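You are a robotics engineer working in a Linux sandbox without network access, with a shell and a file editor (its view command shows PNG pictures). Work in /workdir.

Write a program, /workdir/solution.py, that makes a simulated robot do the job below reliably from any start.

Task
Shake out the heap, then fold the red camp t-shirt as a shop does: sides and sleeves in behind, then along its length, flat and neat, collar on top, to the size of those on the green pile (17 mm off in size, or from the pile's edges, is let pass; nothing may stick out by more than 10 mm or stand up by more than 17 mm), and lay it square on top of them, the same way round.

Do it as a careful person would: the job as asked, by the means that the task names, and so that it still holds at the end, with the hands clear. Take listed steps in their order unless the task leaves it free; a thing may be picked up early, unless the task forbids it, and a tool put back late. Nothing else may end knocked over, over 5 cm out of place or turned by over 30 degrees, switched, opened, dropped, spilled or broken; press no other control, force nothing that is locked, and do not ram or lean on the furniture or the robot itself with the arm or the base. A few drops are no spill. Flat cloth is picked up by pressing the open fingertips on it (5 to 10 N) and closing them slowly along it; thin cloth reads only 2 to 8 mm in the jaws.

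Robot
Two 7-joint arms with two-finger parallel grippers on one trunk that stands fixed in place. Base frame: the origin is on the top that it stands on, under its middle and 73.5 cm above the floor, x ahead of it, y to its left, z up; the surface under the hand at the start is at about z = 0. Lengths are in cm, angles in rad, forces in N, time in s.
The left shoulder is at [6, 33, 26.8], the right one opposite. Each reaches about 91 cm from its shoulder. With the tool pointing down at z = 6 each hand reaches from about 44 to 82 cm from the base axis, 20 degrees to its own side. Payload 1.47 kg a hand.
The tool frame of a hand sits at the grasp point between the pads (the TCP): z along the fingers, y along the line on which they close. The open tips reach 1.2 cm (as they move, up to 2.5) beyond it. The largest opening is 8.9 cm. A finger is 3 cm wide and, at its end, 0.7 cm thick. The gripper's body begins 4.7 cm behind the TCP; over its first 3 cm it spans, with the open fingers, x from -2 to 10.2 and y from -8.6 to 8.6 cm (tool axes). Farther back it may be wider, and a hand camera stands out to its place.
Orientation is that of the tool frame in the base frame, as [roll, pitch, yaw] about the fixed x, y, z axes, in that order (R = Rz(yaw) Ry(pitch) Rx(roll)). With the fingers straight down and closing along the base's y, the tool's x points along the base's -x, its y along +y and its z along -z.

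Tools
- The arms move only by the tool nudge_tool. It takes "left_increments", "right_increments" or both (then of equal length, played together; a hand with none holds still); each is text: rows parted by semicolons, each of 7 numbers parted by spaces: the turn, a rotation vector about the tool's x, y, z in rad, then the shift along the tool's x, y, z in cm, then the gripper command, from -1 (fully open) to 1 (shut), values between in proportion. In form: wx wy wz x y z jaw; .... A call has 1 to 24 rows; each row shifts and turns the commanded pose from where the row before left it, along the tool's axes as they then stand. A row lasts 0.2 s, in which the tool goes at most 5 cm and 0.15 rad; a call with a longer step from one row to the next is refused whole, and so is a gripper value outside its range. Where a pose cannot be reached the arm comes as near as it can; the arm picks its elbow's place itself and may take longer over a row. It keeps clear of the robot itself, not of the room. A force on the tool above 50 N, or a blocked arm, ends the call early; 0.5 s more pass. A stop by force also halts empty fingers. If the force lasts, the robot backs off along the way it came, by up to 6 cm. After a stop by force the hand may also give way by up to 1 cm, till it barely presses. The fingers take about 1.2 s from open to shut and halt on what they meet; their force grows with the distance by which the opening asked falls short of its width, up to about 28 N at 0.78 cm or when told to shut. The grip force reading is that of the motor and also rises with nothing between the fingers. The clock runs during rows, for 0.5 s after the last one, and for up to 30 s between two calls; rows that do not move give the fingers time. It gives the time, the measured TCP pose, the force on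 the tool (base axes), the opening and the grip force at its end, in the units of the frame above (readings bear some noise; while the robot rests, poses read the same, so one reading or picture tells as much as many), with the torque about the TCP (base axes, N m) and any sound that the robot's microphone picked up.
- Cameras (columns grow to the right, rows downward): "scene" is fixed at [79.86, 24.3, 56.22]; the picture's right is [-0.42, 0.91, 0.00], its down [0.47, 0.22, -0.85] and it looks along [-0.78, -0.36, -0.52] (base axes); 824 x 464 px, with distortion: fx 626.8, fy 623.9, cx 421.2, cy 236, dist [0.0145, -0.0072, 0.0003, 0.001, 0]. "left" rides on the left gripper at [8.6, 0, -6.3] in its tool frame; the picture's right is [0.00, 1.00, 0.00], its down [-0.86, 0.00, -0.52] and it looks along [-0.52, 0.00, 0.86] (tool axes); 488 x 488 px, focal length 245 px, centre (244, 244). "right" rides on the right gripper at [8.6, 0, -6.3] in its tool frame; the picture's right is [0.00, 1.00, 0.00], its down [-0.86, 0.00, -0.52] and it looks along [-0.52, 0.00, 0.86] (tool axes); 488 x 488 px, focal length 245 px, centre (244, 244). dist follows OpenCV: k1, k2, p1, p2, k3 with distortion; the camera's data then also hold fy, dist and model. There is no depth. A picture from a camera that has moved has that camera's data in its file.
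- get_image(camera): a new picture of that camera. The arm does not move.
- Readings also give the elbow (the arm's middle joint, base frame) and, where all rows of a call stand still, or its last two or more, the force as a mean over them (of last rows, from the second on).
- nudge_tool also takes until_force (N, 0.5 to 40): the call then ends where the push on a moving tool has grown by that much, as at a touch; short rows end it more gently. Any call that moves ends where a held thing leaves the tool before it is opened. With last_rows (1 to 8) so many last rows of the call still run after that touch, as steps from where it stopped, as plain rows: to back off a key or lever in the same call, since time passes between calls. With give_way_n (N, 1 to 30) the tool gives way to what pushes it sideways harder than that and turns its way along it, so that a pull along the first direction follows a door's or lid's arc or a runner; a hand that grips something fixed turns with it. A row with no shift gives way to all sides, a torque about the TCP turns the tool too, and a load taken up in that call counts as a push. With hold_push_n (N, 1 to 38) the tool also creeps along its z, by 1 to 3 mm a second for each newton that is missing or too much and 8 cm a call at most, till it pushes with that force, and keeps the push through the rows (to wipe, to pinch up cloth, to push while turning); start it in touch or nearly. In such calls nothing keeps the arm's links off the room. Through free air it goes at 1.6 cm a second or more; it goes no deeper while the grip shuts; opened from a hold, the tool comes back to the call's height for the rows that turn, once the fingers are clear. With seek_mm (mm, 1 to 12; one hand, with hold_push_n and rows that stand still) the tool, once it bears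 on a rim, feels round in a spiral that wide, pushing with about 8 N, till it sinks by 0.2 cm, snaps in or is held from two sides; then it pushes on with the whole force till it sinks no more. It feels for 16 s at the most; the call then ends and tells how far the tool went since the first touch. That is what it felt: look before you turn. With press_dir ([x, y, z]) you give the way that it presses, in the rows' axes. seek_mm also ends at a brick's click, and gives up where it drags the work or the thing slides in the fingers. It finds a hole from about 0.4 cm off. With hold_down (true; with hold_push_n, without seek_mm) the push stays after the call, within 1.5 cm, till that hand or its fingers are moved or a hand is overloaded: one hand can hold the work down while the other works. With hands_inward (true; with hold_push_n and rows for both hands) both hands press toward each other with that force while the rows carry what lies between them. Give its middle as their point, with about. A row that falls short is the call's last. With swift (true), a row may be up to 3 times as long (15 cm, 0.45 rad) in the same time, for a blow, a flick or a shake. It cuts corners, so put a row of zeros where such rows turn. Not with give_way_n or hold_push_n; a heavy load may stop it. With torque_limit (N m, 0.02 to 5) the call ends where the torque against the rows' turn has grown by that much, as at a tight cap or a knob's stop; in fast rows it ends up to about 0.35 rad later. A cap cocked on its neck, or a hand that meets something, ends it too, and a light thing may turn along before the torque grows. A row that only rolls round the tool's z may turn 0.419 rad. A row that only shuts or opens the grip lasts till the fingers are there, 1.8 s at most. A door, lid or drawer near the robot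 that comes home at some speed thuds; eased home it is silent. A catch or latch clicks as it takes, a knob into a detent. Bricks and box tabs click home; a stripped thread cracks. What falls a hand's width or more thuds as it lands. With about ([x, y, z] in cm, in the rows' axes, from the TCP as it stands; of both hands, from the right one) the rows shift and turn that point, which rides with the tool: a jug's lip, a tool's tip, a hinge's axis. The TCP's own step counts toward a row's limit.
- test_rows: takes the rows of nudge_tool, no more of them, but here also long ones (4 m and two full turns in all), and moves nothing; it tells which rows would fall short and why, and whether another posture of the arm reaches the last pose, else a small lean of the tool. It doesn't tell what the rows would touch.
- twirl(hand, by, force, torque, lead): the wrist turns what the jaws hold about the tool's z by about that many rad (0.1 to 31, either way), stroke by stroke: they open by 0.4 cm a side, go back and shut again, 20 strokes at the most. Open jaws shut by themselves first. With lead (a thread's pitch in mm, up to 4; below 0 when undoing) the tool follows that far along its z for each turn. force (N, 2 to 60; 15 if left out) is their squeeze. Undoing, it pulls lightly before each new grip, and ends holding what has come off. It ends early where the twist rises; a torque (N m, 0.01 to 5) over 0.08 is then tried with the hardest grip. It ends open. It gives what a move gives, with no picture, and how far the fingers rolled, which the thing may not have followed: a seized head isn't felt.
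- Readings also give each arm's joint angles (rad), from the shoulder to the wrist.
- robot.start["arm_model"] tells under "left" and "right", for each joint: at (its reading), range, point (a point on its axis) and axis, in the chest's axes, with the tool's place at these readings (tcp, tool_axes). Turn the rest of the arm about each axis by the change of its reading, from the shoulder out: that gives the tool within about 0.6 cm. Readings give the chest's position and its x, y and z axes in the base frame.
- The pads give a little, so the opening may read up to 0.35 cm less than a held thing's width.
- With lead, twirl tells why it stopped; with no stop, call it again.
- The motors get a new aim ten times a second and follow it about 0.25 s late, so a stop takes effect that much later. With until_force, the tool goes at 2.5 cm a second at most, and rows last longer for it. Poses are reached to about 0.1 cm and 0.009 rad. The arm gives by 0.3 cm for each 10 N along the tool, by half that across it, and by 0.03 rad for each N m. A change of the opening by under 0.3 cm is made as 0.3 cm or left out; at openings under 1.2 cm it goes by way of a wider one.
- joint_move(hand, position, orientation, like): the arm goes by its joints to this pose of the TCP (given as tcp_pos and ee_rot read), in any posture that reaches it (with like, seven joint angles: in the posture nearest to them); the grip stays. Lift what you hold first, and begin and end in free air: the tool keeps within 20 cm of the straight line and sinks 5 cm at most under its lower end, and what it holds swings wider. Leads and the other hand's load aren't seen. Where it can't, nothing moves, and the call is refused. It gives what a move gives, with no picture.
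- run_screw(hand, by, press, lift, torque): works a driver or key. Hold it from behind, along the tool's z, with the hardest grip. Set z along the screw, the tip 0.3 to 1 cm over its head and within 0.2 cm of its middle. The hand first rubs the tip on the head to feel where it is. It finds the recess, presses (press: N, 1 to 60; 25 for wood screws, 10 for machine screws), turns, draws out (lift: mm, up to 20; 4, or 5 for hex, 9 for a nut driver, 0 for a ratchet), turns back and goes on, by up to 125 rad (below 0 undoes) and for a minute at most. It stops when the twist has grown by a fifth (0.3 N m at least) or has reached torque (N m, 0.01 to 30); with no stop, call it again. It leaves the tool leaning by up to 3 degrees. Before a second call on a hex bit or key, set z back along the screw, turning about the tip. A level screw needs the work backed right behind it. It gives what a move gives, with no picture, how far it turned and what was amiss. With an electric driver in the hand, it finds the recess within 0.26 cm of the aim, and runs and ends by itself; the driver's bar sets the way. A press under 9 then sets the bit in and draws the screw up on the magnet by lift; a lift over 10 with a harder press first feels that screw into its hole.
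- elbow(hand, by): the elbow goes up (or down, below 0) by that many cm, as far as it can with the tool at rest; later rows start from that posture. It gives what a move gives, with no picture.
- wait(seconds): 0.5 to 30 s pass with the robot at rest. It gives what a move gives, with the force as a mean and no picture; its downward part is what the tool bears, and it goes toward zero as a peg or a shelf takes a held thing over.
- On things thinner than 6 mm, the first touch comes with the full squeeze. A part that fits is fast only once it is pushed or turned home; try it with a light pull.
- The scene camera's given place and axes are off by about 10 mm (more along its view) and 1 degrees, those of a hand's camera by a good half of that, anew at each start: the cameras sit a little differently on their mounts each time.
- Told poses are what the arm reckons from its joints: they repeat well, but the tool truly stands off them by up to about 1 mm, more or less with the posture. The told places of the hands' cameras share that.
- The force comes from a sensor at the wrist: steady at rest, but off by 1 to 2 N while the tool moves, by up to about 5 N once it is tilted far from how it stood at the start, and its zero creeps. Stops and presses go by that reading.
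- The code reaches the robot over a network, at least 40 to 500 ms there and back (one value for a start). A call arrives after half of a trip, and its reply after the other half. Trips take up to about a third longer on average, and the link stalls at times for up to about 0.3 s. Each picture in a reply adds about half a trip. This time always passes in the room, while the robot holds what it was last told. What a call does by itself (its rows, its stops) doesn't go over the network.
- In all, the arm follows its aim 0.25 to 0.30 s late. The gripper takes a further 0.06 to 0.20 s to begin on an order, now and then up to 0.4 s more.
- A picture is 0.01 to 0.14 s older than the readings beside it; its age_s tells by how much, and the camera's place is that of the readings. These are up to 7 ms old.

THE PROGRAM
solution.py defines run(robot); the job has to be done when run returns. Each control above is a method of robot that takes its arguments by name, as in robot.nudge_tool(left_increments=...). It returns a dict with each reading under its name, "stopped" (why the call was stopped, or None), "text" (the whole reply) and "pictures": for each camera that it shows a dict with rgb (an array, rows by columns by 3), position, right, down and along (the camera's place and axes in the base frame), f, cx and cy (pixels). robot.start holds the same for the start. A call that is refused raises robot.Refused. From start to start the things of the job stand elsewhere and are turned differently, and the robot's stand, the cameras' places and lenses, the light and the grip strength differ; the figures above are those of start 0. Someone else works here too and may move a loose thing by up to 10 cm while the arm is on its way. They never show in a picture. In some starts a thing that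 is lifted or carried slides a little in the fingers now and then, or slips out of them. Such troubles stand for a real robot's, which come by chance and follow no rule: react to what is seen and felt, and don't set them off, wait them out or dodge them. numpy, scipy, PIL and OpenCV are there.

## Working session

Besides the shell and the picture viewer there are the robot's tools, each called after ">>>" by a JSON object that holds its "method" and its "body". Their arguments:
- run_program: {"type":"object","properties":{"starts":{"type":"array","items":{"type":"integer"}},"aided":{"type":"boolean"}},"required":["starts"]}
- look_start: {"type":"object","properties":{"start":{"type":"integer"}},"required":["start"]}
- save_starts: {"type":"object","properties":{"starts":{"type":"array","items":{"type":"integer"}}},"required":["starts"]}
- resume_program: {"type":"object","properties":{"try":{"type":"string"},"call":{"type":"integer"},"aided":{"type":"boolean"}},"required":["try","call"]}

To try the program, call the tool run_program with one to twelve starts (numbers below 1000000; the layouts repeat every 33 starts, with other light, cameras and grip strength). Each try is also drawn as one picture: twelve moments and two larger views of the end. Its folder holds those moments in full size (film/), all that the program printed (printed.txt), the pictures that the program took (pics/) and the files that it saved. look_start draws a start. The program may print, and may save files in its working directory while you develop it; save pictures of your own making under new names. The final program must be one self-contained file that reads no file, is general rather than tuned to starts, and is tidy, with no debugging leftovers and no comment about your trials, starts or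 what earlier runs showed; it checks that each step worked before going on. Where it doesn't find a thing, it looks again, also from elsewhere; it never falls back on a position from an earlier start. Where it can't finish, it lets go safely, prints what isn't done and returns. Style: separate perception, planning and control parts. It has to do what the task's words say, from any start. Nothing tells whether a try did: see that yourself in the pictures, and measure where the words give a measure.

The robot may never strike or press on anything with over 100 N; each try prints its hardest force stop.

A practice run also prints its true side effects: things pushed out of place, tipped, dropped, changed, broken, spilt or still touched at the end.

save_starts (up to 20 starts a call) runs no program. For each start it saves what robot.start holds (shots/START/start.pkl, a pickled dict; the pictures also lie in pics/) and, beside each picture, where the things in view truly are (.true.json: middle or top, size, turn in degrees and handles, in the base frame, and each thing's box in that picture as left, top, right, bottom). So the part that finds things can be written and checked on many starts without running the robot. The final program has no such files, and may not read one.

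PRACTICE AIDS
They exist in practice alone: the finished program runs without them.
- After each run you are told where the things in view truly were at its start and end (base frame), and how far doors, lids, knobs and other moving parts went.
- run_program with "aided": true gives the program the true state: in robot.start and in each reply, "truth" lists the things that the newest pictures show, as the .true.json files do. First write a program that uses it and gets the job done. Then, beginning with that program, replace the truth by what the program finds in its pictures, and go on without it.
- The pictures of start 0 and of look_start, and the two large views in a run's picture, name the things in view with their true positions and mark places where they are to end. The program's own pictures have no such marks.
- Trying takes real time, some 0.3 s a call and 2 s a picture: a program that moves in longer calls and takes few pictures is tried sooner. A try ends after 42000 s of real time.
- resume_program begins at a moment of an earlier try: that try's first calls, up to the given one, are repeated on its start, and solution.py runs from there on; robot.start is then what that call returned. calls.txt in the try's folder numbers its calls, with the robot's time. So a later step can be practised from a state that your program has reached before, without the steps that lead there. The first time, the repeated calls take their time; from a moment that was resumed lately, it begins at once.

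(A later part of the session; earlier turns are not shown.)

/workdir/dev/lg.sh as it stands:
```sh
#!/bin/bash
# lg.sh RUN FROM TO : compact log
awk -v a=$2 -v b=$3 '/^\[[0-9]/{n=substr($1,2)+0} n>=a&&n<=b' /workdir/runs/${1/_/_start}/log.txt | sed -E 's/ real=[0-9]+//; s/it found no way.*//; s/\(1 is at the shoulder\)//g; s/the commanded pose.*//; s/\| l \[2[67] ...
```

View /workdir/dev/m.png

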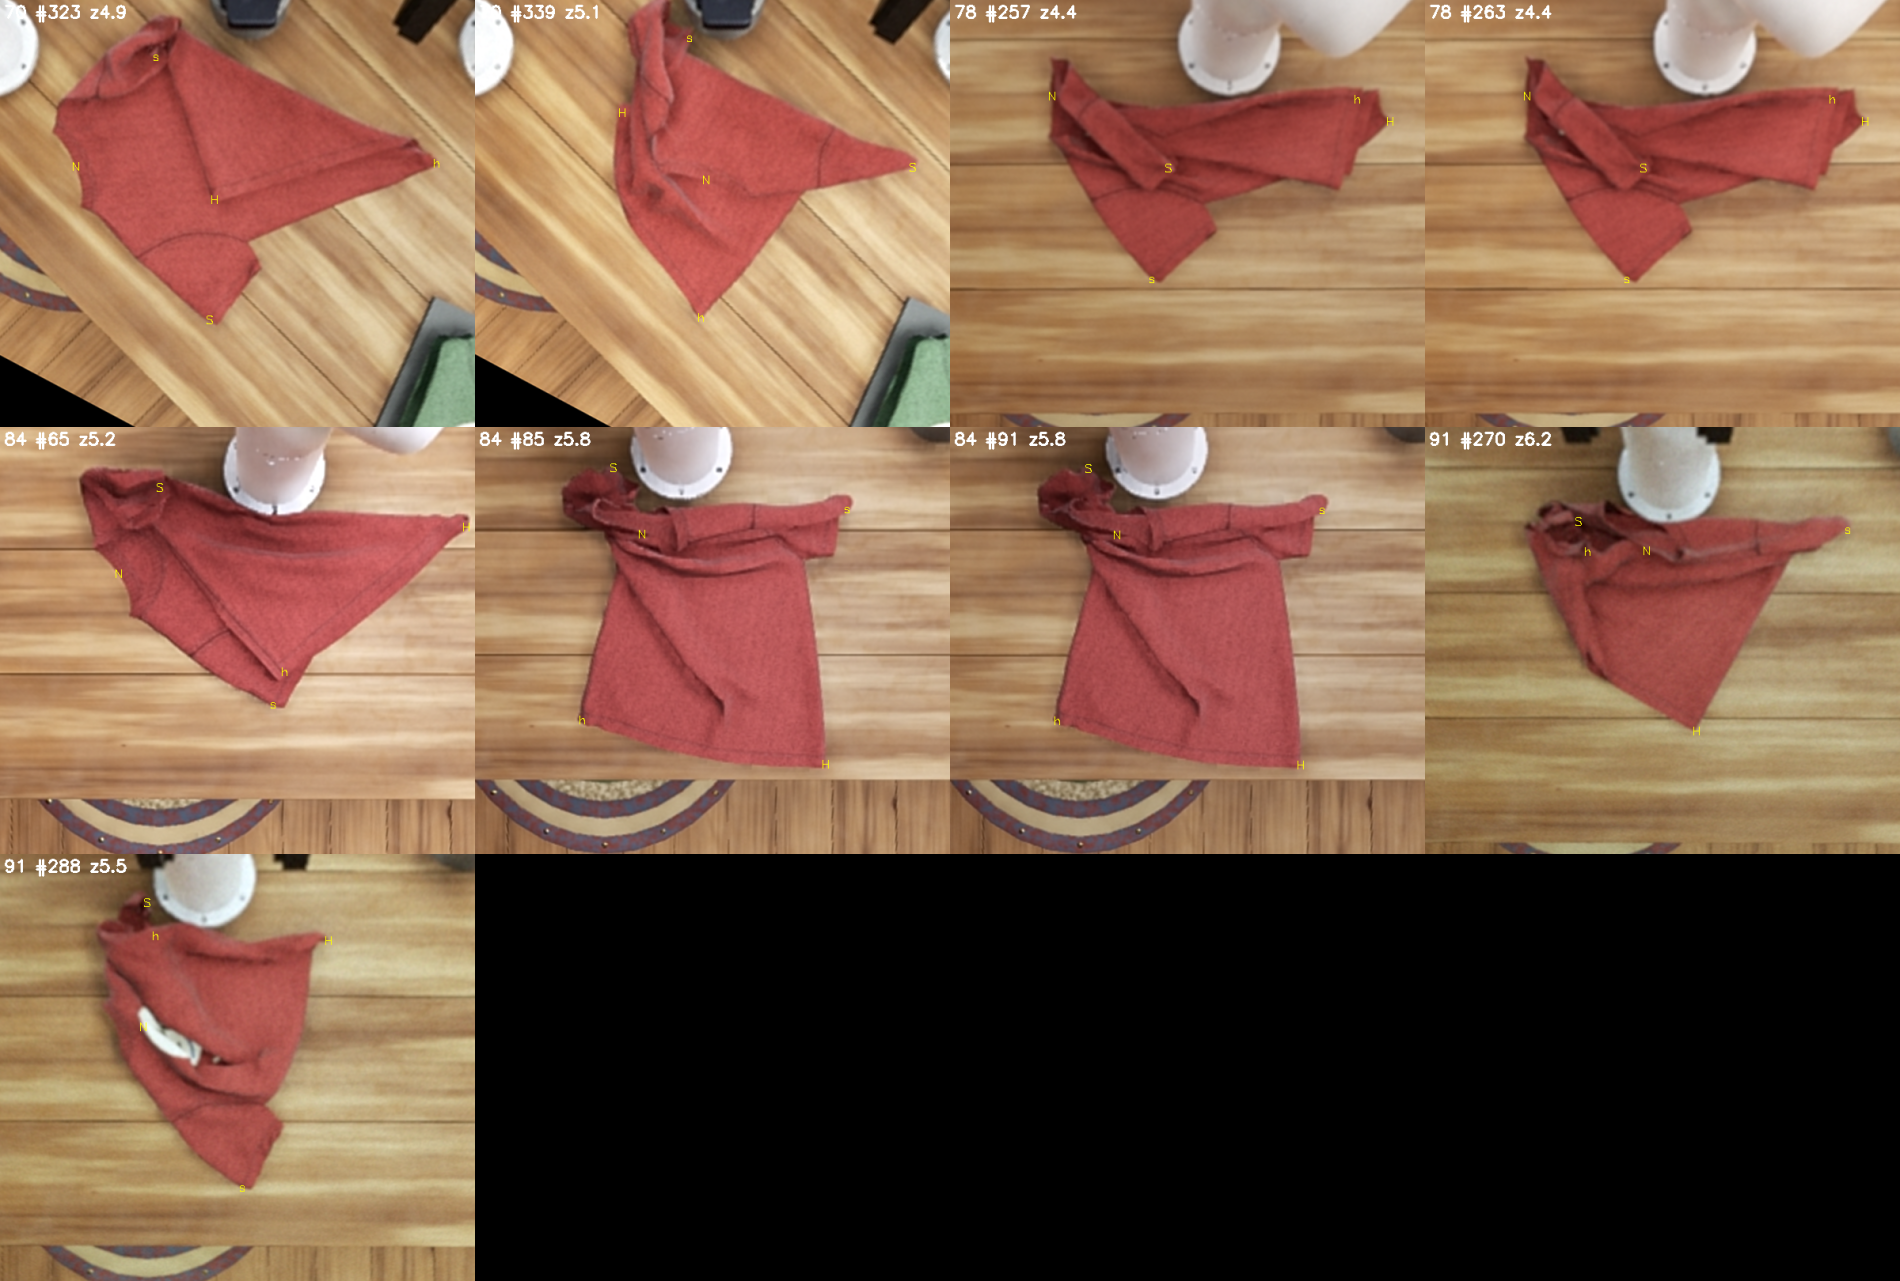

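```bash
cd /workdir; python3 dev/sv.py 5 037_68:286:342 037_96:150:198 037_97:110:158
```

```text
(no output)
```

View /workdir/dev/m.png

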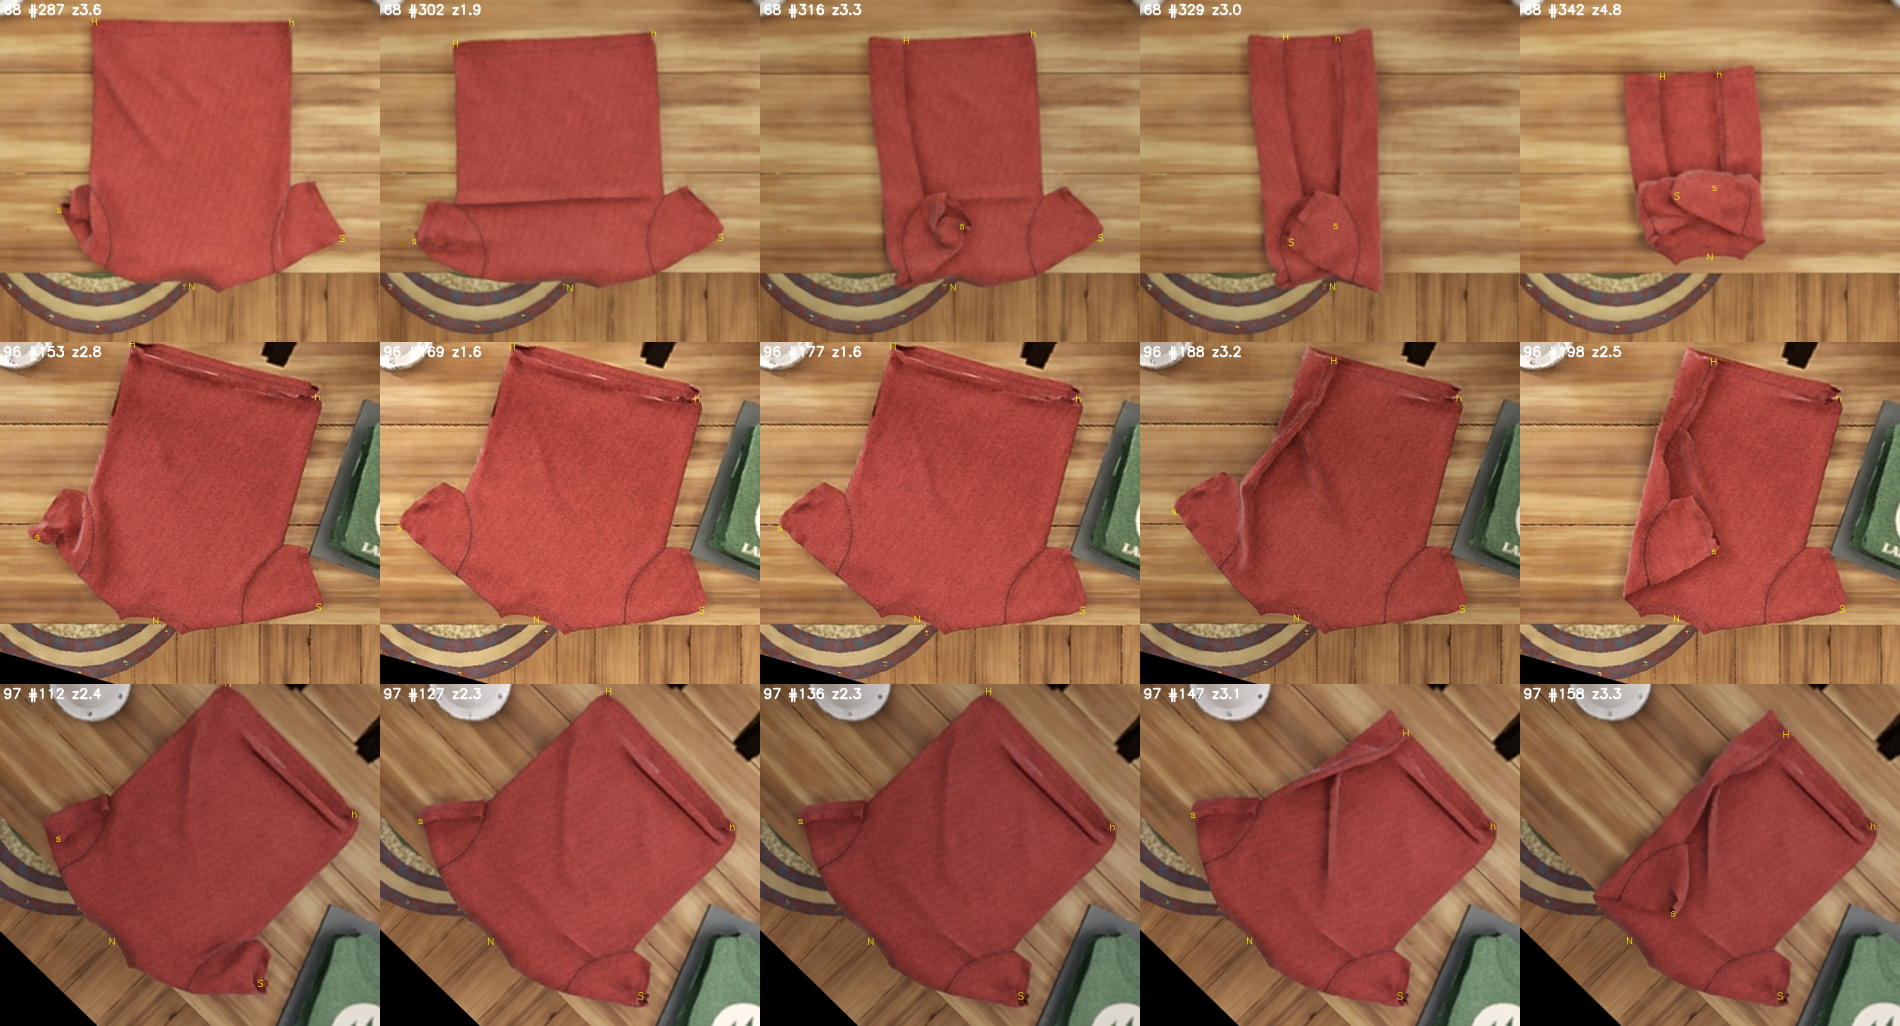

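```bash
cd /workdir; dev/lg.sh 037_96 136 198 | cut -c1-280; echo; dev/lg.sh 037_97 125 140 | cut -c1-280
```

```text
[136] travel/swing t=265.3 | r [44.5,-41.5,18.5] F[0.2,-0.1,0.1] g2.0 e56 j-0.3,-1.7 
[137] travel/swing t=268.5 | l [45.5,-14.6,18.5] F[-0.3,0.4,0.0] g2.05 e49 j0.0,-0.7 | r [44.5,-41.4,18.5] F[0.0,-0.2,0.1] g2.0 e56 j-0.3,-1.7 
[138] test take/can_reach
[139] take/take t=271.2 | l [45.3,-14.7,3.1] F[-0.1,0.3,-0.2] g4.49 e45 j0.0,-0.7 | r [44.4,-41.5,3.0] F[0.1,-0.4,0.0] g4.51 e55 j-0.3,-1.8 
[140] take/take t=274.2 | l [43.4,-14.8,2.7] F[0.7,-0.1,5.5] g0.33 e46 j0.1,-0.7 | r [42.6,-41.5,2.6] F[1.5,0.6,4.8] g0.35 e55 j-0.3,-1.8 
[141] take_hem/carry t=278.3 | l [40.9,6.9,51.0] F[-0.4,-0.3,-0.2] g0.33 e56 j0.0,-1.2 | r [33.5,-18.8,51.2] F[0.0,-0.1,-0.6] g0.35 e56 j0.2,-0.9 
[142] stretch/carry t=279.8 | l [41.1,7.6,50.9] F[-0.4,-1.3,-0.3] g0.33 e56 j0.0,-1.2 | r [33.4,-19.6,51.2] F[0.3,1.4,-0.5] g0.35 e56 j0.1,-0.9 STOP stopped in row 3 (right hand): the force on the tool changed by as much as was asked; 
[143] shake/carry t=282.0 | l [41.1,7.5,51.0] F[-0.6,-1.4,-0.1] g0.33 e56 j0.1,-1.2 | r [33.4,-19.6,51.2] F[0.5,1.4,-0.5] g0.35 e56 j0.1,-0.9 
[144] drape/carry t=286.0 | l [48.9,5.0,31.2] F[-0.6,-0.5,-0.1] g0.33 e56 j0.1,-1.3 | r [41.4,-21.6,31.1] F[0.5,0.5,-0.3] g0.35 e56 j0.1,-1.0 
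[145] drape/carry t=289.7 | l [19.8,12.8,3.3] F[-0.1,-0.1,0.4] g0.33 e56 j0.2,-1.0 | r [12.4,-12.8,3.3] F[0.7,-0.3,1.4] g0.35 e55 j0.5,-0.3 
[146] test release/can_reach
[147] test release/can_reach
[148] release/release t=292.1 | l [15.7,14.0,6.2] F[-0.3,0.5,-0.2] g2.0 e53 j0.3,-0.9 | r [8.4,-11.7,6.3] F[-0.1,0.0,-0.1] g2.0 e53 j0.5,-0.1 
[149] look/travel t=293.5 | l [15.8,13.9,18.6] F[-0.4,0.2,-0.2] g2.0 e47 j0.2,-0.9 | r [8.4,-11.7,18.5] F[0.0,0.0,-0.3] g2.0 e47 j0.3,-0.1 
[150] travel/swing t=296.0 | r [8.4,-11.7,18.5] F[0.1,-0.2,-0.3] g2.0 e47 j0.3,-0.1 
[151] travel/swing t=298.2 | r [28.7,-3.6,49.9] F[-0.4,-0.6,-0.1] g2.0 e56 j0.4,1.2 
[152] look right seek/look [[[8.4, -14.3, 1.4], [16.8, 15.0, 1.6], [50.0, 15.1, 0.8], [38.9, -29.2, 2.7]], [52.1, -10.6, 0.2], 0.97, 2.8]
## laid out: 1.00 sleeves 0.82, length 1.027
[153] look right seek/look [[[8.4, -14.3, 1.4], [16.8, 15.0, 1.6], [50.0, 15.1, 0.8], [38.9, -29.2, 2.7]], [52.1, -10.6, 0.2], 0.97, 2.8]
[154] travel/swing t=300.9 | r [37.2,-28.3,18.5] F[0.2,0.1,-0.4] g2.0 e54 j0.5,0.2 
[155] travel/swing t=303.6 | l [47.6,14.9,18.5] F[-0.1,0.8,0.0] g2.0 e56 j0.1,0.1 | r [37.2,-28.2,18.5] F[0.3,-0.1,-0.1] g2.0 e54 j0.5,0.2 
[156] test take/can_reach
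[157] take/take t=306.3 | l [47.6,14.7,3.1] F[0.1,0.3,0.0] g3.63 e53 j0.0,0.1 | r [37.3,-28.3,3.1] F[0.0,-0.4,0.0] g3.72 e56 j0.6,0.4 
[158] take/take t=309.4 | l [47.3,13.1,2.7] F[0.0,1.7,6.2] g0.33 e53 j0.0,0.2 | r [37.9,-26.7,2.7] F[-0.5,-1.9,5.8] g0.44 e56 j0.6,0.5 
[159] pull_sleeves/carry t=310.2 | l [47.1,13.1,3.1] F[-0.3,0.2,-0.1] g0.29 e53 j0.0,0.2 | r [37.7,-26.5,3.1] F[0.0,-0.3,-0.2] g0.44 e56 j0.6,0.4 
[160] stretch/carry t=312.2 | l [47.5,14.1,3.2] F[-0.3,0.5,0.0] g0.29 e53 j0.0,0.2 | r [36.5,-28.3,3.2] F[-0.1,-0.2,-0.1] g0.44 e56 j0.6,0.3 STOP stopped in row 7 (right hand): the force on the tool changed by as much as was asked; 
[161] stretch/carry t=313.4 | l [47.6,14.6,3.2] F[-0.9,-0.2,-0.1] g0.29 e53 j0.0,0.1 | r [36.0,-29.0,3.2] F[0.4,0.5,-0.2] g0.44 e56 j0.6,0.3 
[162] test release/can_reach
[163] test release/can_reach
[164] release/release t=315.9 | l [48.6,18.4,6.2] F[-0.4,0.3,-0.3] g2.05 e54 j-0.0,0.1 | r [34.9,-32.9,6.2] F[0.1,-0.2,-0.4] g1.96 e56 j0.4,0.1 
[165] look/travel t=317.1 | l [48.6,18.5,18.5] F[-0.6,0.7,-0.3] g2.05 e56 j0.0,0.1 | r [34.8,-32.9,18.5] F[0.1,-0.5,-0.6] g1.96 e53 j0.3,0.1 
[166] travel/swing t=319.1 | r [34.9,-32.9,18.5] F[0.1,-0.3,-0.3] g1.96 e53 j0.3,0.1 
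[167] travel/swing t=321.2 | r [28.5,-3.6,49.9] F[-0.3,-0.8,-0.1] g1.96 e56 j0.4,1.2 
[168] look right seek/look [[[8.7, -14.3, 1.5], [17.0, 15.0, 1.6], [50.4, 15.6, 0.4], [37.3, -32.0, 0.7]], [51.8, -10.5, 0.2], 0.99, 1.6]
## laid out: 0.98 sleeves 1.00, length 1.016
[169] look right seek/look [[[8.7, -14.3, 1.5], [17.0, 15.0, 1.6], [50.4, 15.6, 0.4], [37.3, -32.0, 0.7]], [51.8, -10.5, 0.2], 0.99, 1.6]
[170] travel/swing t=324.0 | r [35.9,-31.1,18.4] F[0.2,-0.2,0.0] g1.96 e53 j0.5,0.1 
[171] travel/swing t=327.1 | l [13.4,-15.4,18.5] F[-0.3,0.2,-0.1] g2.05 e55 j0.1,1.1 | r [35.9,-31.0,18.5] F[0.1,-0.2,-0.1] g1.96 e53 j0.5,0.1 
[172] test take/can_reach l (row 1: the arm would meet the other arm; short by 12.9 cm and 0.0 rad; another posture of the arm reaches the
[-] REFUSED joint_move travel/swing left [36, -31, 18] 
[-] REFUSED joint_move travel/swing right [13, -15, 18] 
[-] REFUSED joint_move travel/swing left [36, -31, 18] 
[-] REFUSED joint_move travel/swing right [13, -15, 18] 
[173] test take/can_reach l (row 1: the arm would meet the other arm; short by 12.9 cm and 0.0 rad; another posture of the arm reaches the
[-] REFUSED joint_move travel/swing left [36, -31, 18] 
[-] REFUSED joint_move travel/swing right [13, -15, 18] 
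[-] REFUSED joint_move travel/swing left [36, -31, 18] 
[-] REFUSED joint_move travel/swing right [13, -15, 18] 
[174] test take/can_reach l (row 1: the arm would meet the other arm; short by 12.9 cm and 0.0 rad; another posture of the arm reaches the
[-] REFUSED joint_move travel/swing left [36, -31, 18] 
[-] REFUSED joint_move travel/swing right [13, -15, 18] 
[-] REFUSED joint_move travel/swing left [36, -31, 18] 
[-] REFUSED joint_move travel/swing right [13, -15, 18] 
[175] travel/swing t=331.6 | r [35.9,-31.0,18.5] F[0.2,-0.1,-0.1] g1.96 e53 j0.5,0.1 
[176] travel/swing t=333.6 | r [28.6,-3.6,49.9] F[-0.1,-0.4,0.0] g1.96 e56 j0.4,1.2 
[177] look right seek/look [[[8.7, -14.3, 1.5], [17.0, 15.0, 1.6], [50.4, 15.6, 0.4], [37.3, -32.0, 0.7]], [51.8, -10.5, 0.2], 0.99, 1.6]
[178] travel/swing t=336.2 | r [13.4,-15.3,18.5] F[0.2,-0.3,-0.1] g1.96 e44 j0.3,1.2 
[179] test take/can_reach
[180] take/take t=339.4 | r [13.6,-15.3,3.1] F[0.2,-0.3,0.0] g3.23 e45 j-1.3,2.2 
[181] take/take t=342.5 | r [14.0,-13.9,2.7] F[-0.6,-2.0,7.3] g0.24 e47 j-1.3,2.2 
[182] fold_parts/carry t=345.1 | r [16.6,-5.2,3.4] F[-0.1,1.0,-0.2] g0.24 e44 j-1.8,2.2 
[183] test release/can_reach
[184] release/release t=347.2 | r [17.5,-2.5,5.2] F[0.0,1.1,-0.4] g1.96 e31 j-1.6,2.4  right hand out of reach, approached as far as the arm can: row 7 (row 7: joint 1 at its end ; short by 1.3 cm and 0.0 rad)
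[185] travel/raise_elbows t=348.2 | r [17.5,-2.5,5.2] F[-0.1,1.0,-0.3] g1.96 e34 j-1.6,2.4 
[186] look/travel t=349.5 | r [17.5,-2.5,18.3] F[-0.2,1.0,-0.4] g1.96 e39 j-1.3,2.4 
[187] travel/swing t=353.0 | r [28.6,-3.6,49.9] F[-0.1,-0.9,-0.2] g1.96 e56 j0.4,1.2 
[188] look right seek/look [[[11.1, -4.7, 1.6], [17.0, 15.1, 1.6], [50.3, 15.6, 0.5], [34.8, -29.8, 0.7]], [51.7, -10.6, 0.2], 0.9, 3.2]
[189] travel/swing t=355.3 | r [36.9,-27.6,18.4] F[0.1,-0.2,0.0] g1.96 e54 j0.5,0.2 
[190] test take/can_reach
[191] take/take t=357.2 | r [36.9,-27.5,3.1] F[0.1,-0.4,0.0] g3.67 e56 j0.6,0.4 
[192] take/take t=360.3 | r [37.5,-25.9,2.6] F[0.7,-2.0,5.7] g0.29 e56 j0.6,0.5 
[193] fold_parts/carry t=362.9 | r [42.7,-8.1,4.0] F[0.1,0.5,-0.1] g0.29 e51 j0.7,1.3 
[194] test release/can_reach
[195] release/release t=365.0 | r [43.6,-5.1,7.1] F[0.2,0.4,-0.3] g2.0 e51 j0.8,1.3 
[196] look/travel t=366.2 | r [43.6,-5.1,18.4] F[0.3,0.3,-0.2] g2.0 e54 j0.8,1.2 
[197] travel/swing t=367.9 | r [28.6,-3.6,49.9] F[0.0,-0.6,0.0] g2.0 e56 j0.4,1.2 
[198] look right seek/look [[[11.2, -4.7, 1.6], [17.0, 15.1, 1.6], [50.3, 15.6, 0.5], [41.1, -4.6, 1.8]], [51.8, -10.6, 0.2], 0.79, 2.5]
## the first side: 1.7 cm off
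## Starting again: the first side is 1.7 cm off

[125] travel/swing t=296.3 | r [28.4,-12.1,49.8] F[-0.8,-0.3,0.7] g2.01 e55 j0.5,1.4 
[126] look right seek/look [[[7.9, -11.2, 1.2], [29.3, 8.4, 1.0], [56.0, -6.1, 0.1], [28.3, -40.8, 1.1]], [47.4, -29.8, -1.2], 0.93, 2.3]
## laid out: 0.96 sleeves 0.62, length 1.010
[127] look right seek/look [[[7.9, -11.2, 1.2], [29.3, 8.4, 1.0], [56.0, -6.1, 0.1], [28.3, -40.8, 1.1]], [47.4, -29.8, -1.2], 0.93, 2.3]
[128] travel/swing t=301.1 | r [26.3,-38.4,18.6] F[-0.7,-0.3,1.0] g2.01 e45 j0.4,0.2 
[-] REFUSED joint_move travel/swing left [10, -14, 18] 
[-] REFUSED joint_move travel/swing left [10, -14, 18] 
[-] REFUSED joint_move travel/swing left [26, -38, 18] 
[129] travel/swing t=305.6 | r [10.2,-13.8,18.5] F[-0.2,-0.3,0.8] g2.01 e45 j0.1,2.1 
[130] travel/swing t=309.6 | l [26.2,-37.9,18.5] F[-0.4,0.0,0.0] g1.95 e42 j0.0,0.5 | r [10.2,-13.8,18.5] F[-0.2,-0.3,0.7] g2.01 e45 j0.1,2.1 
[131] test take/can_reach r (row 1: the arm would meet the robot's body; short by 2.8 cm and 0.0 rad; no clear posture reaches the last po
[-] REFUSED joint_move travel/swing left [10, -14, 18] 
[-] REFUSED joint_move travel/swing right [26, -38, 18] 
[-] REFUSED joint_move travel/swing left [10, -14, 18] 
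[-] REFUSED joint_move travel/swing right [26, -38, 18] 
[132] test take/can_reach r (row 1: the arm would meet the robot's body; short by 2.8 cm and 0.0 rad; no clear posture reaches the last po
[-] REFUSED joint_move travel/swing left [10, -14, 18] 
[-] REFUSED joint_move travel/swing right [26, -38, 18] 
[-] REFUSED joint_move travel/swing left [10, -14, 18] 
[-] REFUSED joint_move travel/swing right [26, -38, 18] 
[133] test take/can_reach r (row 1: the arm would meet the robot's body; short by 2.8 cm and 0.0 rad; another posture of the arm reaches t
[134] travel/swing t=318.0 | r [10.2,-13.8,18.5] F[-0.1,-0.3,1.0] g2.01 e45 j0.1,2.1 
[135] travel/swing t=320.7 | r [28.5,-12.1,49.9] F[-0.8,0.0,0.8] g2.01 e55 j0.5,1.4 
[136] look right seek/look [[[7.9, -11.2, 1.2], [29.3, 8.4, 1.0], [56.0, -6.1, 0.1], [28.3, -40.8, 1.1]], [47.4, -29.8, -1.2], 0.93, 2.3]
[137] travel/swing t=324.0 | r [10.2,-13.9,18.5] F[-0.5,-0.2,0.9] g2.01 e46 j0.1,2.1 
[138] test take/can_reach
[139] take/take t=327.2 | r [10.1,-13.8,3.1] F[-0.4,0.0,1.2] g3.27 e54 j-0.7,2.5 
[140] take/take t=331.1 | r [11.3,-12.7,2.7] F[-1.1,-1.0,4.8] g0.26 e55 j-0.7,2.5 
```

```bash
cd /workdir; dev/lg.sh 037_68 270 342 | cut -c1-260; diff old/src_036/d2_moves.py src/d2_moves.py | sed -n 1,140p
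```

```text
[270] travel/swing t=614.4 | r [46.3,-35.8,18.5] F[1.5,-0.3,-0.2] g2.04 e56 j-0.2,-1.6 
[271] travel/swing t=617.0 | l [46.2,-8.8,18.6] F[0.1,-0.6,0.7] g1.95 e52 j0.0,-0.8 | r [46.3,-35.8,18.5] F[1.7,-0.4,-0.2] g2.04 e56 j-0.2,-1.6 
[272] test take/can_reach
[273] take/take t=619.3 | l [46.2,-8.6,3.1] F[0.1,-0.4,0.8] g4.47 e47 j0.0,-0.7 | r [46.2,-35.8,3.1] F[1.5,-0.2,0.0] g4.51 e55 j-0.2,-1.7 
[274] take/take t=623.1 | l [44.3,-8.7,2.7] F[1.3,0.3,7.3] g0.32 e48 j0.0,-0.7 | r [44.4,-35.8,2.7] F[3.0,0.2,6.9] g0.36 e55 j-0.2,-1.7 
[275] take_hem/carry t=627.3 | l [38.1,12.6,51.1] F[0.2,-0.4,0.2] g0.32 e56 j-0.0,-1.0 | r [38.0,-14.5,51.1] F[1.8,0.1,-0.1] g0.36 e57 j0.1,-1.1 
[276] stretch/carry t=629.5 | l [38.1,13.5,51.2] F[0.0,-1.1,0.0] g0.32 e57 j-0.0,-1.0 | r [38.0,-15.4,51.2] F[2.0,0.8,-0.3] g0.36 e57 j0.1,-1.1 
[277] shake/carry t=631.9 | l [38.0,13.5,51.2] F[0.2,-1.3,0.5] g0.32 e57 j-0.1,-1.0 | r [38.0,-15.4,51.2] F[1.8,0.8,-0.4] g0.36 e57 j0.1,-1.1 
[278] drape/carry t=636.1 | l [45.7,13.0,30.4] F[0.4,-0.5,0.3] g0.32 e56 j-0.1,-1.1 | r [45.9,-15.0,30.6] F[1.9,0.4,-0.1] g0.36 e57 j0.1,-1.2 
[279] drape/carry t=639.4 | l [16.0,12.7,3.3] F[0.6,-0.1,1.2] g0.32 e56 j0.2,-0.6 | r [16.2,-14.8,3.3] F[1.9,-0.1,1.0] g0.36 e55 j0.4,-0.8 
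[280] test release/can_reach
[281] test release/can_reach
[282] release/release t=644.0 | l [11.8,12.6,6.3] F[0.3,-0.5,0.9] g2.04 e53 j0.3,-0.5 | r [11.9,-14.7,6.3] F[2.0,-0.1,0.0] g1.95 e51 j-0.5,-0.0 
[283] look/travel t=645.4 | l [11.8,12.7,18.4] F[0.5,-0.7,0.3] g2.04 e47 j0.2,-0.5 | r [11.9,-14.7,18.4] F[1.6,-0.2,-0.2] g1.95 e44 j-0.3,-0.0 
[284] travel/swing t=648.3 | r [11.9,-14.7,18.5] F[1.7,0.1,0.2] g1.95 e44 j-0.3,-0.0 
[285] travel/swing t=650.8 | r [29.1,-0.9,49.8] F[1.6,-0.2,-0.1] g1.95 e56 j0.3,1.0 
[286] look right seek/look [[[13.2, -16.5, 1.6], [13.3, 14.7, 1.3], [47.4, 22.6, 0.6], [42.8, -21.9, 0.4]], [55.0, -1.1, -1.8], 0.94, 3.6]
## laid out: 1.00 sleeves 0.51, length 1.033
[287] look right seek/look [[[13.2, -16.5, 1.6], [13.3, 14.7, 1.3], [47.4, 22.6, 0.6], [42.8, -21.9, 0.4]], [55.0, -1.1, -1.8], 0.94, 3.6]
[288] travel/swing t=654.0 | r [41.2,-19.6,18.5] F[2.1,-0.1,0.3] g1.95 e56 j-0.0,0.4 
[289] travel/swing t=656.0 | l [45.3,21.4,18.5] F[-0.1,-0.5,0.2] g2.04 e57 j0.0,0.3 | r [41.1,-19.7,18.5] F[1.7,-0.1,0.1] g1.95 e57 j-0.0,0.4 
[290] test take/can_reach
[291] take/take t=658.3 | l [45.3,21.4,3.1] F[0.4,-0.2,0.7] g3.63 e55 j0.0,0.3 | r [41.2,-19.6,3.1] F[1.5,0.1,1.1] g3.67 e55 j0.0,0.4 
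[292] take/take t=661.6 | l [45.5,19.7,2.7] F[0.0,0.6,8.4] g0.36 e54 j0.0,0.3 | r [41.3,-17.9,2.8] F[2.2,-1.7,5.9] g0.48 e55 j0.0,0.4 
[293] pull_sleeves/carry t=662.6 | l [45.3,19.8,3.0] F[0.1,-0.4,0.4] g0.36 e54 j0.0,0.3 | r [41.1,-17.8,3.1] F[2.2,-0.2,0.3] g0.48 e55 j0.0,0.4 
[294] stretch/carry t=666.9 | l [45.0,21.2,3.2] F[0.4,-1.7,0.7] g0.36 e55 j0.0,0.3 | r [44.0,-23.0,3.2] F[2.0,1.0,0.4] g0.48 e55 j-0.0,0.3 STOP stopped in row 17 (right hand): the force on the tool changed by as much as was asked; 
[295] test release/can_reach
[296] test release/can_reach
[297] release/release t=669.9 | l [45.0,25.3,6.2] F[0.1,-0.6,0.5] g1.99 e56 j-0.0,0.2 | r [44.0,-27.0,6.2] F[1.7,0.1,0.0] g1.95 e56 j-0.1,0.2 
[298] look/travel t=671.3 | l [45.0,25.2,18.5] F[0.5,0.0,0.3] g1.99 e57 j-0.0,0.2 | r [44.0,-27.1,18.5] F[2.0,0.2,-0.3] g1.95 e56 j-0.1,0.2 
[299] travel/swing t=673.4 | r [44.0,-27.1,18.5] F[1.9,0.0,-0.1] g1.95 e57 j-0.1,0.2 
[300] travel/swing t=676.1 | r [29.2,-1.0,49.8] F[2.0,0.0,0.3] g1.95 e56 j0.3,1.0 
[301] look right seek/look [[[16.7, -19.5, 1.6], [15.0, 11.9, 1.5], [47.2, 22.4, 0.3], [47.7, -25.9, 0.2]], [55.2, -1.4, -2.7], 0.94, 1.9]
## laid out: 1.00 sleeves 0.91, length 0.987
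[302] look right seek/look [[[16.7, -19.5, 1.6], [15.0, 11.9, 1.5], [47.2, 22.4, 0.3], [47.7, -25.9, 0.2]], [55.2, -1.4, -2.7], 0.94, 1.9]
[303] travel/swing t=679.9 | r [47.5,-24.8,18.6] F[2.0,0.3,-0.1] g1.95 e56 j-0.0,0.1 
[304] travel/swing t=683.8 | l [22.4,-19.0,18.5] F[0.5,-0.4,0.4] g1.99 e53 j0.0,1.3 | r [47.5,-24.8,18.5] F[2.0,0.1,-0.1] g1.95 e56 j-0.0,0.1 
[305] test take/can_reach
[306] take/take t=686.9 | l [22.2,-19.1,3.2] F[0.3,-0.3,0.6] g3.32 e49 j0.0,1.3 | r [47.5,-24.8,3.1] F[2.0,0.3,0.5] g3.72 e54 j-0.0,0.1 
[307] take/take t=690.6 | l [22.1,-17.9,2.7] F[0.2,-1.9,5.9] g0.44 e50 j0.0,1.3 | r [47.6,-23.2,2.8] F[1.0,-1.3,8.3] g0.32 e54 j-0.0,0.2 
[308] fold_parts/carry t=694.6 | l [21.5,-8.0,3.4] F[0.2,-0.5,0.3] g0.21 e51 j1.2,0.2 | r [46.0,0.0,3.9] F[1.7,0.3,0.2] g0.32 e49 j0.1,0.9 
[309] test release/can_reach
[310] test release/can_reach
[311] release/release t=698.2 | l [21.4,-4.8,6.4] F[0.1,-0.6,0.5] g1.95 e54 j1.5,0.3 | r [45.8,3.1,6.8] F[1.9,0.2,-0.1] g1.95 e49 j0.1,0.9 
[312] travel/raise_elbows t=699.8 | l [21.4,-4.8,6.4] F[0.3,-0.5,0.2] g1.95 e55 j1.5,0.7 | r [45.8,3.1,6.8] F[2.0,0.3,-0.2] g1.95 e49 j0.1,0.9 
[313] look/travel t=701.5 | l [21.4,-4.8,18.2] F[0.5,-0.5,0.6] g1.95 e55 j2.7,1.1 | r [45.7,3.2,18.5] F[2.0,0.3,0.2] g1.95 e52 j0.1,0.9 
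[314] travel/swing t=708.6 | r [45.7,3.1,18.4] F[1.8,0.4,0.0] g1.95 e52 j0.1,0.9 
[315] travel/swing t=710.4 | r [29.1,-1.0,49.8] F[1.8,0.3,-0.2] g1.95 e56 j0.3,1.0 
[316] look right seek/look [[[16.0, -8.4, 1.1], [15.0, 11.7, 1.4], [47.2, 22.3, 0.3], [45.3, 0.5, 2.4]], [55.0, -1.0, -3.4], 0.74, 3.3]
## the first side: 1.1 cm off
[317] travel/swing t=713.6 | r [18.1,11.7,18.5] F[1.5,0.3,0.2] g1.95 e56 j0.2,1.2 
[318] travel/swing t=715.5 | l [45.7,21.9,18.4] F[0.0,-0.5,0.4] g1.95 e56 j0.0,0.3 | r [18.1,11.6,18.5] F[1.7,0.2,0.2] g1.95 e56 j0.2,1.2 
[319] test take/can_reach
[320] take/take t=717.9 | l [45.7,21.9,3.1] F[0.2,-0.1,0.5] g3.72 e55 j0.0,0.3 | r [18.2,11.7,3.1] F[1.8,0.4,0.0] g3.32 e53 j0.2,1.3 
[321] take/take t=721.1 | l [46.0,20.3,2.7] F[0.2,1.4,6.8] g0.23 e54 j0.0,0.4 | r [18.3,10.4,2.7] F[2.0,1.2,7.1] g0.23 e53 j0.2,1.3 
[322] fold_parts/carry t=724.9 | l [47.5,-6.5,4.1] F[0.8,-0.9,1.0] g0.27 e45 j0.1,1.0 | r [18.9,-0.1,3.5] F[2.1,0.6,0.3] g0.23 e56 j0.2,-0.8 
[323] test release/can_reach
[324] test release/can_reach
[325] release/release t=728.1 | l [47.5,-9.7,6.9] F[-0.1,-0.1,0.3] g2.04 e44 j0.2,1.0 | r [19.1,-3.3,6.5] F[1.7,-0.1,0.3] g2.04 e56 j0.2,-0.3 
[326] look/travel t=730.3 | l [47.6,-9.6,18.3] F[0.1,-0.3,0.4] g2.04 e47 j0.2,1.0 | r [19.1,-3.1,18.2] F[2.1,0.0,0.1] g2.04 e52 j0.3,0.4 
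[327] travel/swing t=733.8 | r [19.1,-3.1,18.2] F[1.9,-0.1,0.1] g2.04 e52 j0.3,0.4 
[328] travel/swing t=737.1 | r [29.1,-1.0,49.9] F[1.6,0.1,0.5] g2.04 e56 j0.3,1.0 
[329] look right seek/look [[[15.6, -8.4, 1.1], [15.8, -0.1, 1.5], [48.0, -7.5, 1.7], [45.3, -0.4, 1.9]], [55.0, -1.0, -3.4], 0.52, 3.0]
## the width: 0.9 cm off
[330] travel/swing t=739.9 | r [49.3,-11.4,18.2] F[1.8,0.3,0.5] g2.04 e56 j0.2,-0.0 
[331] travel/swing t=742.5 | l [48.2,6.8,18.4] F[0.1,-0.7,0.5] g2.04 e56 j-0.2,0.2 | r [49.3,-11.4,18.2] F[1.9,0.3,0.3] g2.04 e56 j0.2,-0.0 
[332] test take/can_reach
[333] take/take t=744.9 | l [48.0,6.9,3.7] F[0.3,-0.5,0.6] g4.64 e53 j-0.2,-0.2 | r [49.2,-11.3,3.9] F[2.0,0.1,0.5] g4.6 e53 j0.2,-0.3 
[334] take/take t=748.1 | l [48.3,4.4,2.8] F[0.2,0.8,4.3] g0.44 e52 j-0.1,-0.2 | r [49.2,-8.8,2.6] F[2.2,-1.0,3.9] g0.4 e52 j0.2,-0.2 
[335] draw_in/carry t=752.3 | l [41.4,4.0,3.7] F[1.6,-0.1,3.2] g0.44 e54 j-0.0,-0.2 | r [42.3,-9.3,3.7] F[2.9,0.3,3.2] g0.4 e54 j0.3,-0.3 
[336] test release/can_reach
[337] test release/can_reach
[338] release/release t=755.5 | l [41.0,9.0,8.6] F[0.2,-0.3,0.7] g1.99 e56 j-0.1,-0.1 | r [42.5,-14.3,8.5] F[2.0,-0.1,0.0] g1.99 e56 j0.2,-0.3 
[339] look/travel t=757.0 | l [41.1,9.0,18.3] F[0.1,-0.3,0.5] g1.99 e56 j-0.2,0.2 | r [42.5,-14.3,18.4] F[1.9,-0.1,0.1] g1.99 e57 j0.2,-0.1 
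[340] travel/swing t=759.4 | r [42.5,-14.2,18.4] F[1.9,-0.1,0.2] g1.99 e57 j0.2,-0.1 
[341] travel/swing t=761.7 | r [29.1,-1.0,49.9] F[1.4,-0.3,0.3] g1.99 e56 j0.3,1.0 
[342] look right seek/look [[[21.7, -8.9, 1.3], [21.4, 0.1, 1.6], [40.6, -6.6, 4.7], [39.2, -0.6, 3.9]], [50.2, -1.4, 0.2], 0.4, 4.8]
## the width: 1.8 cm off
## Starting again: the width is 1.8 cm off
4a5
> SHOULDER_LINE = LENGTH - 0.6  # how far the corners of a flat strip's collar end lie from its hem
39c40,50
<     return Pinch(xy, np.zeros(3), yaw, 4.0, NO_LEAN, 1.2, floor)
---
>     return Pinch(xy, np.array([*0.6 * direction(yaw), 0.0]), yaw, 4.0, NO_LEAN, 1.2, floor)
> 
> 
> def side_scoops(cloth, box, along, pitch, depth):
>     """Pinches that reach under both sides of a folded shirt."""
>     pinches = {}
>     for hand in HANDS:
>         edge = cloth.edge(box.at(0, along), box.outward(hand))
>         pinch = edge_pinch(edge, -box.outward(hand), camera_yaw(hand, edge, box.ahead), 3.1 + depth, 1.5, SCOOP)
>         pinches[hand] = replace(pinch, lean=pinch.lean + box.ahead * pitch)
>     return pinches
152c163
< def bundle_lifts(cloth, site, room, depth):
---
> def bundle_lifts(cloth, way, site, room, depth):
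155c166
<         for (corner, floor), turn in product(room.first_grips(cloth, site, hand), (0.0, 0.8, -0.8)):
---
>         for (corner, floor), turn in product(room.first_grips(cloth, way, hand), (0.0, 0.8, -0.8)):
203,204c214,215
<         return [{hand: moved(hand, pose, z=1.5) for hand, pose in held.items()},
<                 {hand: pose_at(hand, goals[hand], 1.0, pose.yaw) for hand, pose in held.items()}]
---
>         return [{hand: moved(hand, pose, z=0.7) for hand, pose in held.items()},
>                 {hand: pose_at(hand, goals[hand], 0.7, pose.yaw) for hand, pose in held.items()}]
212,213c223,232
< def side_folds(cloth, spread, side, half_width, room, depth):
<     """Ways to fold one side and its sleeve over the back, the best one first."""
---
> def hem_place(cloth, spread, side, room):
>     """The place on a side's edge nearest to the hem from which the hand's way stays clear of the robot."""
>     alongs = (3.0, 4.5, 6.0)
>     ways = [[spread.at(SIDE[side] * across, along) for across in (HALF_WIDTH, 9, 3)] for along in alongs]
>     along = alongs[np.argmax(np.minimum(sample(room.to_robot, ways).min(1), 14.0))]
>     return cloth.edge(spread.at(SIDE[side] * HALF_WIDTH, along), spread.frame().outward(side))
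> 
> 
> def side_folds(cloth, spread, side, parts, half_width, room, depth):
>     """Ways to fold the named parts of one side over the back, the best one first."""
216,221c235,239
<     off_post = np.clip(16.0 - np.linalg.norm(spread.hem), 3.0, 7.0)
<     hem = cloth.edge(spread.at(SIDE[side] * HALF_WIDTH, off_post), out)
<     sleeve = cuff_place(cloth, frame, side, spread.at(SIDE[side] * SLEEVE_TIP[0], SLEEVE_TIP[1] - 0.7), room)
<     for tilt, at_sleeve in product((1.0, 0.5, 0.0), (side, other(side))):
<         # edge, inset, and at the end: height, slack and lean
<         parts = {other(at_sleeve): (hem, 1.8, 1.6, 0.9, rad(30) * tilt), at_sleeve: (sleeve, 2.2, 1.9, 0.5, rad(15) * tilt)}
---
>     cuff = cuff_place(cloth, frame, side, spread.at(SIDE[side] * SLEEVE_TIP[0], SLEEVE_TIP[1] - 0.7), room)
>     # edge, inset, and at the end: height, slack and lean
>     plans = {"sleeve": (cuff, 2.2, 1.9, 1.0, rad(15)), "hem": (hem_place(cloth, spread, side, room), 1.8, 1.6, 1.6, rad(30))}
>     for tilt, hands in product((1.0, 0.5, 0.0), ((side, other(side)), (other(side), side))):
>         shares = {hand: plans[part] for hand, part in zip(hands, parts)}
223c241
<         def path(held, parts=parts):
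---
>         def path(held, shares=shares, tilt=tilt):
225,226c243,244
<                                held[hand].yaw, out * lean, 0.0)
<                     for hand, (_, _, z, slack, lean) in parts.items()}
---
>                                held[hand].yaw, out * lean * tilt, 0.0)
>                     for hand, (_, _, z, slack, lean) in shares.items()}
230c248
<                     for hand, (edge, inset, *_) in parts.items()}, path)
---
>                     for hand, (edge, inset, *_) in shares.items()}, path)
233,250c251,254
< def end_pinches(cloth, strip, end, inset):
<     """Ways to pinch the two corners of the strip's collar end (1) or hem end (-1)."""
<     way = end * strip.ahead
<     for cameras in ((LEFT, RIGHT), (RIGHT, RIGHT), (LEFT, LEFT)):
<         pinches = {}
<         for hand, camera in zip(HANDS, cameras):
<             out = strip.outward(hand)
<             edge = cloth.edge(cloth.edge(strip.at(0, end * (strip.length / 2 - 5)), out) - 1.8 * out, way, 0.5)
<             pinches[hand] = edge_pinch(edge, -way, camera_yaw(hand, edge, strip.outward(camera)), inset, hover=1.2)
<         yield pinches
< 
< 
< def strip_draws(cloth, strip, way, depth):
<     """Ways to draw the strip in by its hem, so that its shoulders come onto the table."""
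<     hem = strip.at(0, -strip.length / 2)
<     for pinches, aside in product(end_pinches(cloth, strip, -1, 2.6 + depth), (0.0, 0.5, 1.0)):
<         shift = -way * strip.ahead - [0, np.clip(hem[1], -way, way) * aside]
<         yield Move(pinches, lambda held, shift=shift: [{hand: moved(hand, pose, shift, 0.5) for hand, pose in held.items()}])
---
> def overhang(strip, room):
>     """How far the strip's shoulders reach beyond the table's edge."""
>     shoulders = [strip.end(-1) + SHOULDER_LINE * strip.ahead + 7.5 * strip.outward(hand) for hand in HANDS]
>     return -sample(room.to_edge, shoulders).min()
255,256d258
<     hem = strip.at(0, -strip.length / 2)
< 
258c260
<         sides = np.array([hem + draw * strip.ahead + 9.5 * strip.outward(hand) for hand in HANDS])
---
>         sides = np.array([strip.end(-1) + draw * strip.ahead + 9.5 * strip.outward(hand) for hand in HANDS])
261c263
<         return max(near, 0) + 3 * max(over, 0) + 3 * max(22 - sides[:, 0].mean(), 0) + 0.2 * draw
---
>         return max(near, 0) + 3 * max(over, 0) + 3 * max(24 - sides[:, 0].mean(), 0) + 0.2 * draw
265a268,279
> def strip_pleats(cloth, strip, room, depth):
>     """Ways to draw the strip to where it is best folded and then to take its shoulders back onto the table."""
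>     back = overhang(strip, room) + 2.5
>     along = SHOULDER_LINE - max(back + 1.0, 8.0) - strip.length / 2
>     for draw, pitch in product(draws_ahead(strip, room), (0, -8, 8)):
>         def path(held, draw=draw):
>             return [carry_poses(strip, strip, held, ahead, z, 0, 0) for ahead, z in
>                     [(0, 1.0), (draw, 1.0), (draw - 3, 3.5), (-back + 2, 3.5), (-back, 1.5)]]
> 
>         yield Move(side_scoops(cloth, strip, along, rad(pitch), depth), path)
> 
> 
267,271c281,293
<     """Ways to fold the collar end over the hem so that the packet is as long as the pile."""
<     ahead, overshoot = strip.ahead, 2 * room.pile.length - strip.length + 3.6
<     for pinches, draw, tilt in product(end_pinches(cloth, strip, 1, 3.0 + depth), draws_ahead(strip, room), (20, 10)):
<         def path(held, draw=draw, tilt=tilt):
<             held = {hand: moved(hand, pose, ahead * draw, 1.0 if draw else 0.0) for hand, pose in held.items()}
---
>     """Ways to fold the collar end over the hem so that the packet is as long as the pile; a pleat is drawn out first."""
>     ahead, hem = strip.ahead, Frame(strip.end(-1), strip.ahead)
>     edges = {hand: cloth.edge(cloth.edge(strip.end(1) - 5 * ahead, strip.outward(hand)) - 1.8 * strip.outward(hand), ahead, 0.5)
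>              for hand in HANDS}
>     pleat = SHOULDER_LINE - np.mean([hem.local(edge)[1] for edge in edges.values()])
>     crease = LENGTH - 1.5 - room.pile.length
>     draws = sorted(draws_ahead(strip, room), key=lambda draw: draw * (pleat > 2))
>     for cameras, draw, tilt in product(((LEFT, RIGHT), (RIGHT, RIGHT), (LEFT, LEFT)), draws, (20, 10)):
>         # a camera between the hands needs their wrists farther apart
>         leans = {hand: -strip.outward(hand) * rad(9) * (cameras[0] == cameras[1]) for hand in HANDS}
> 
>         def path(held, draw=draw, tilt=tilt, leans=leans):
>             starts = {hand: moved(hand, pose, ahead * (draw + pleat), 1.0 if draw else 0.0) for hand, pose in held.items()}
274,277c296,300
```

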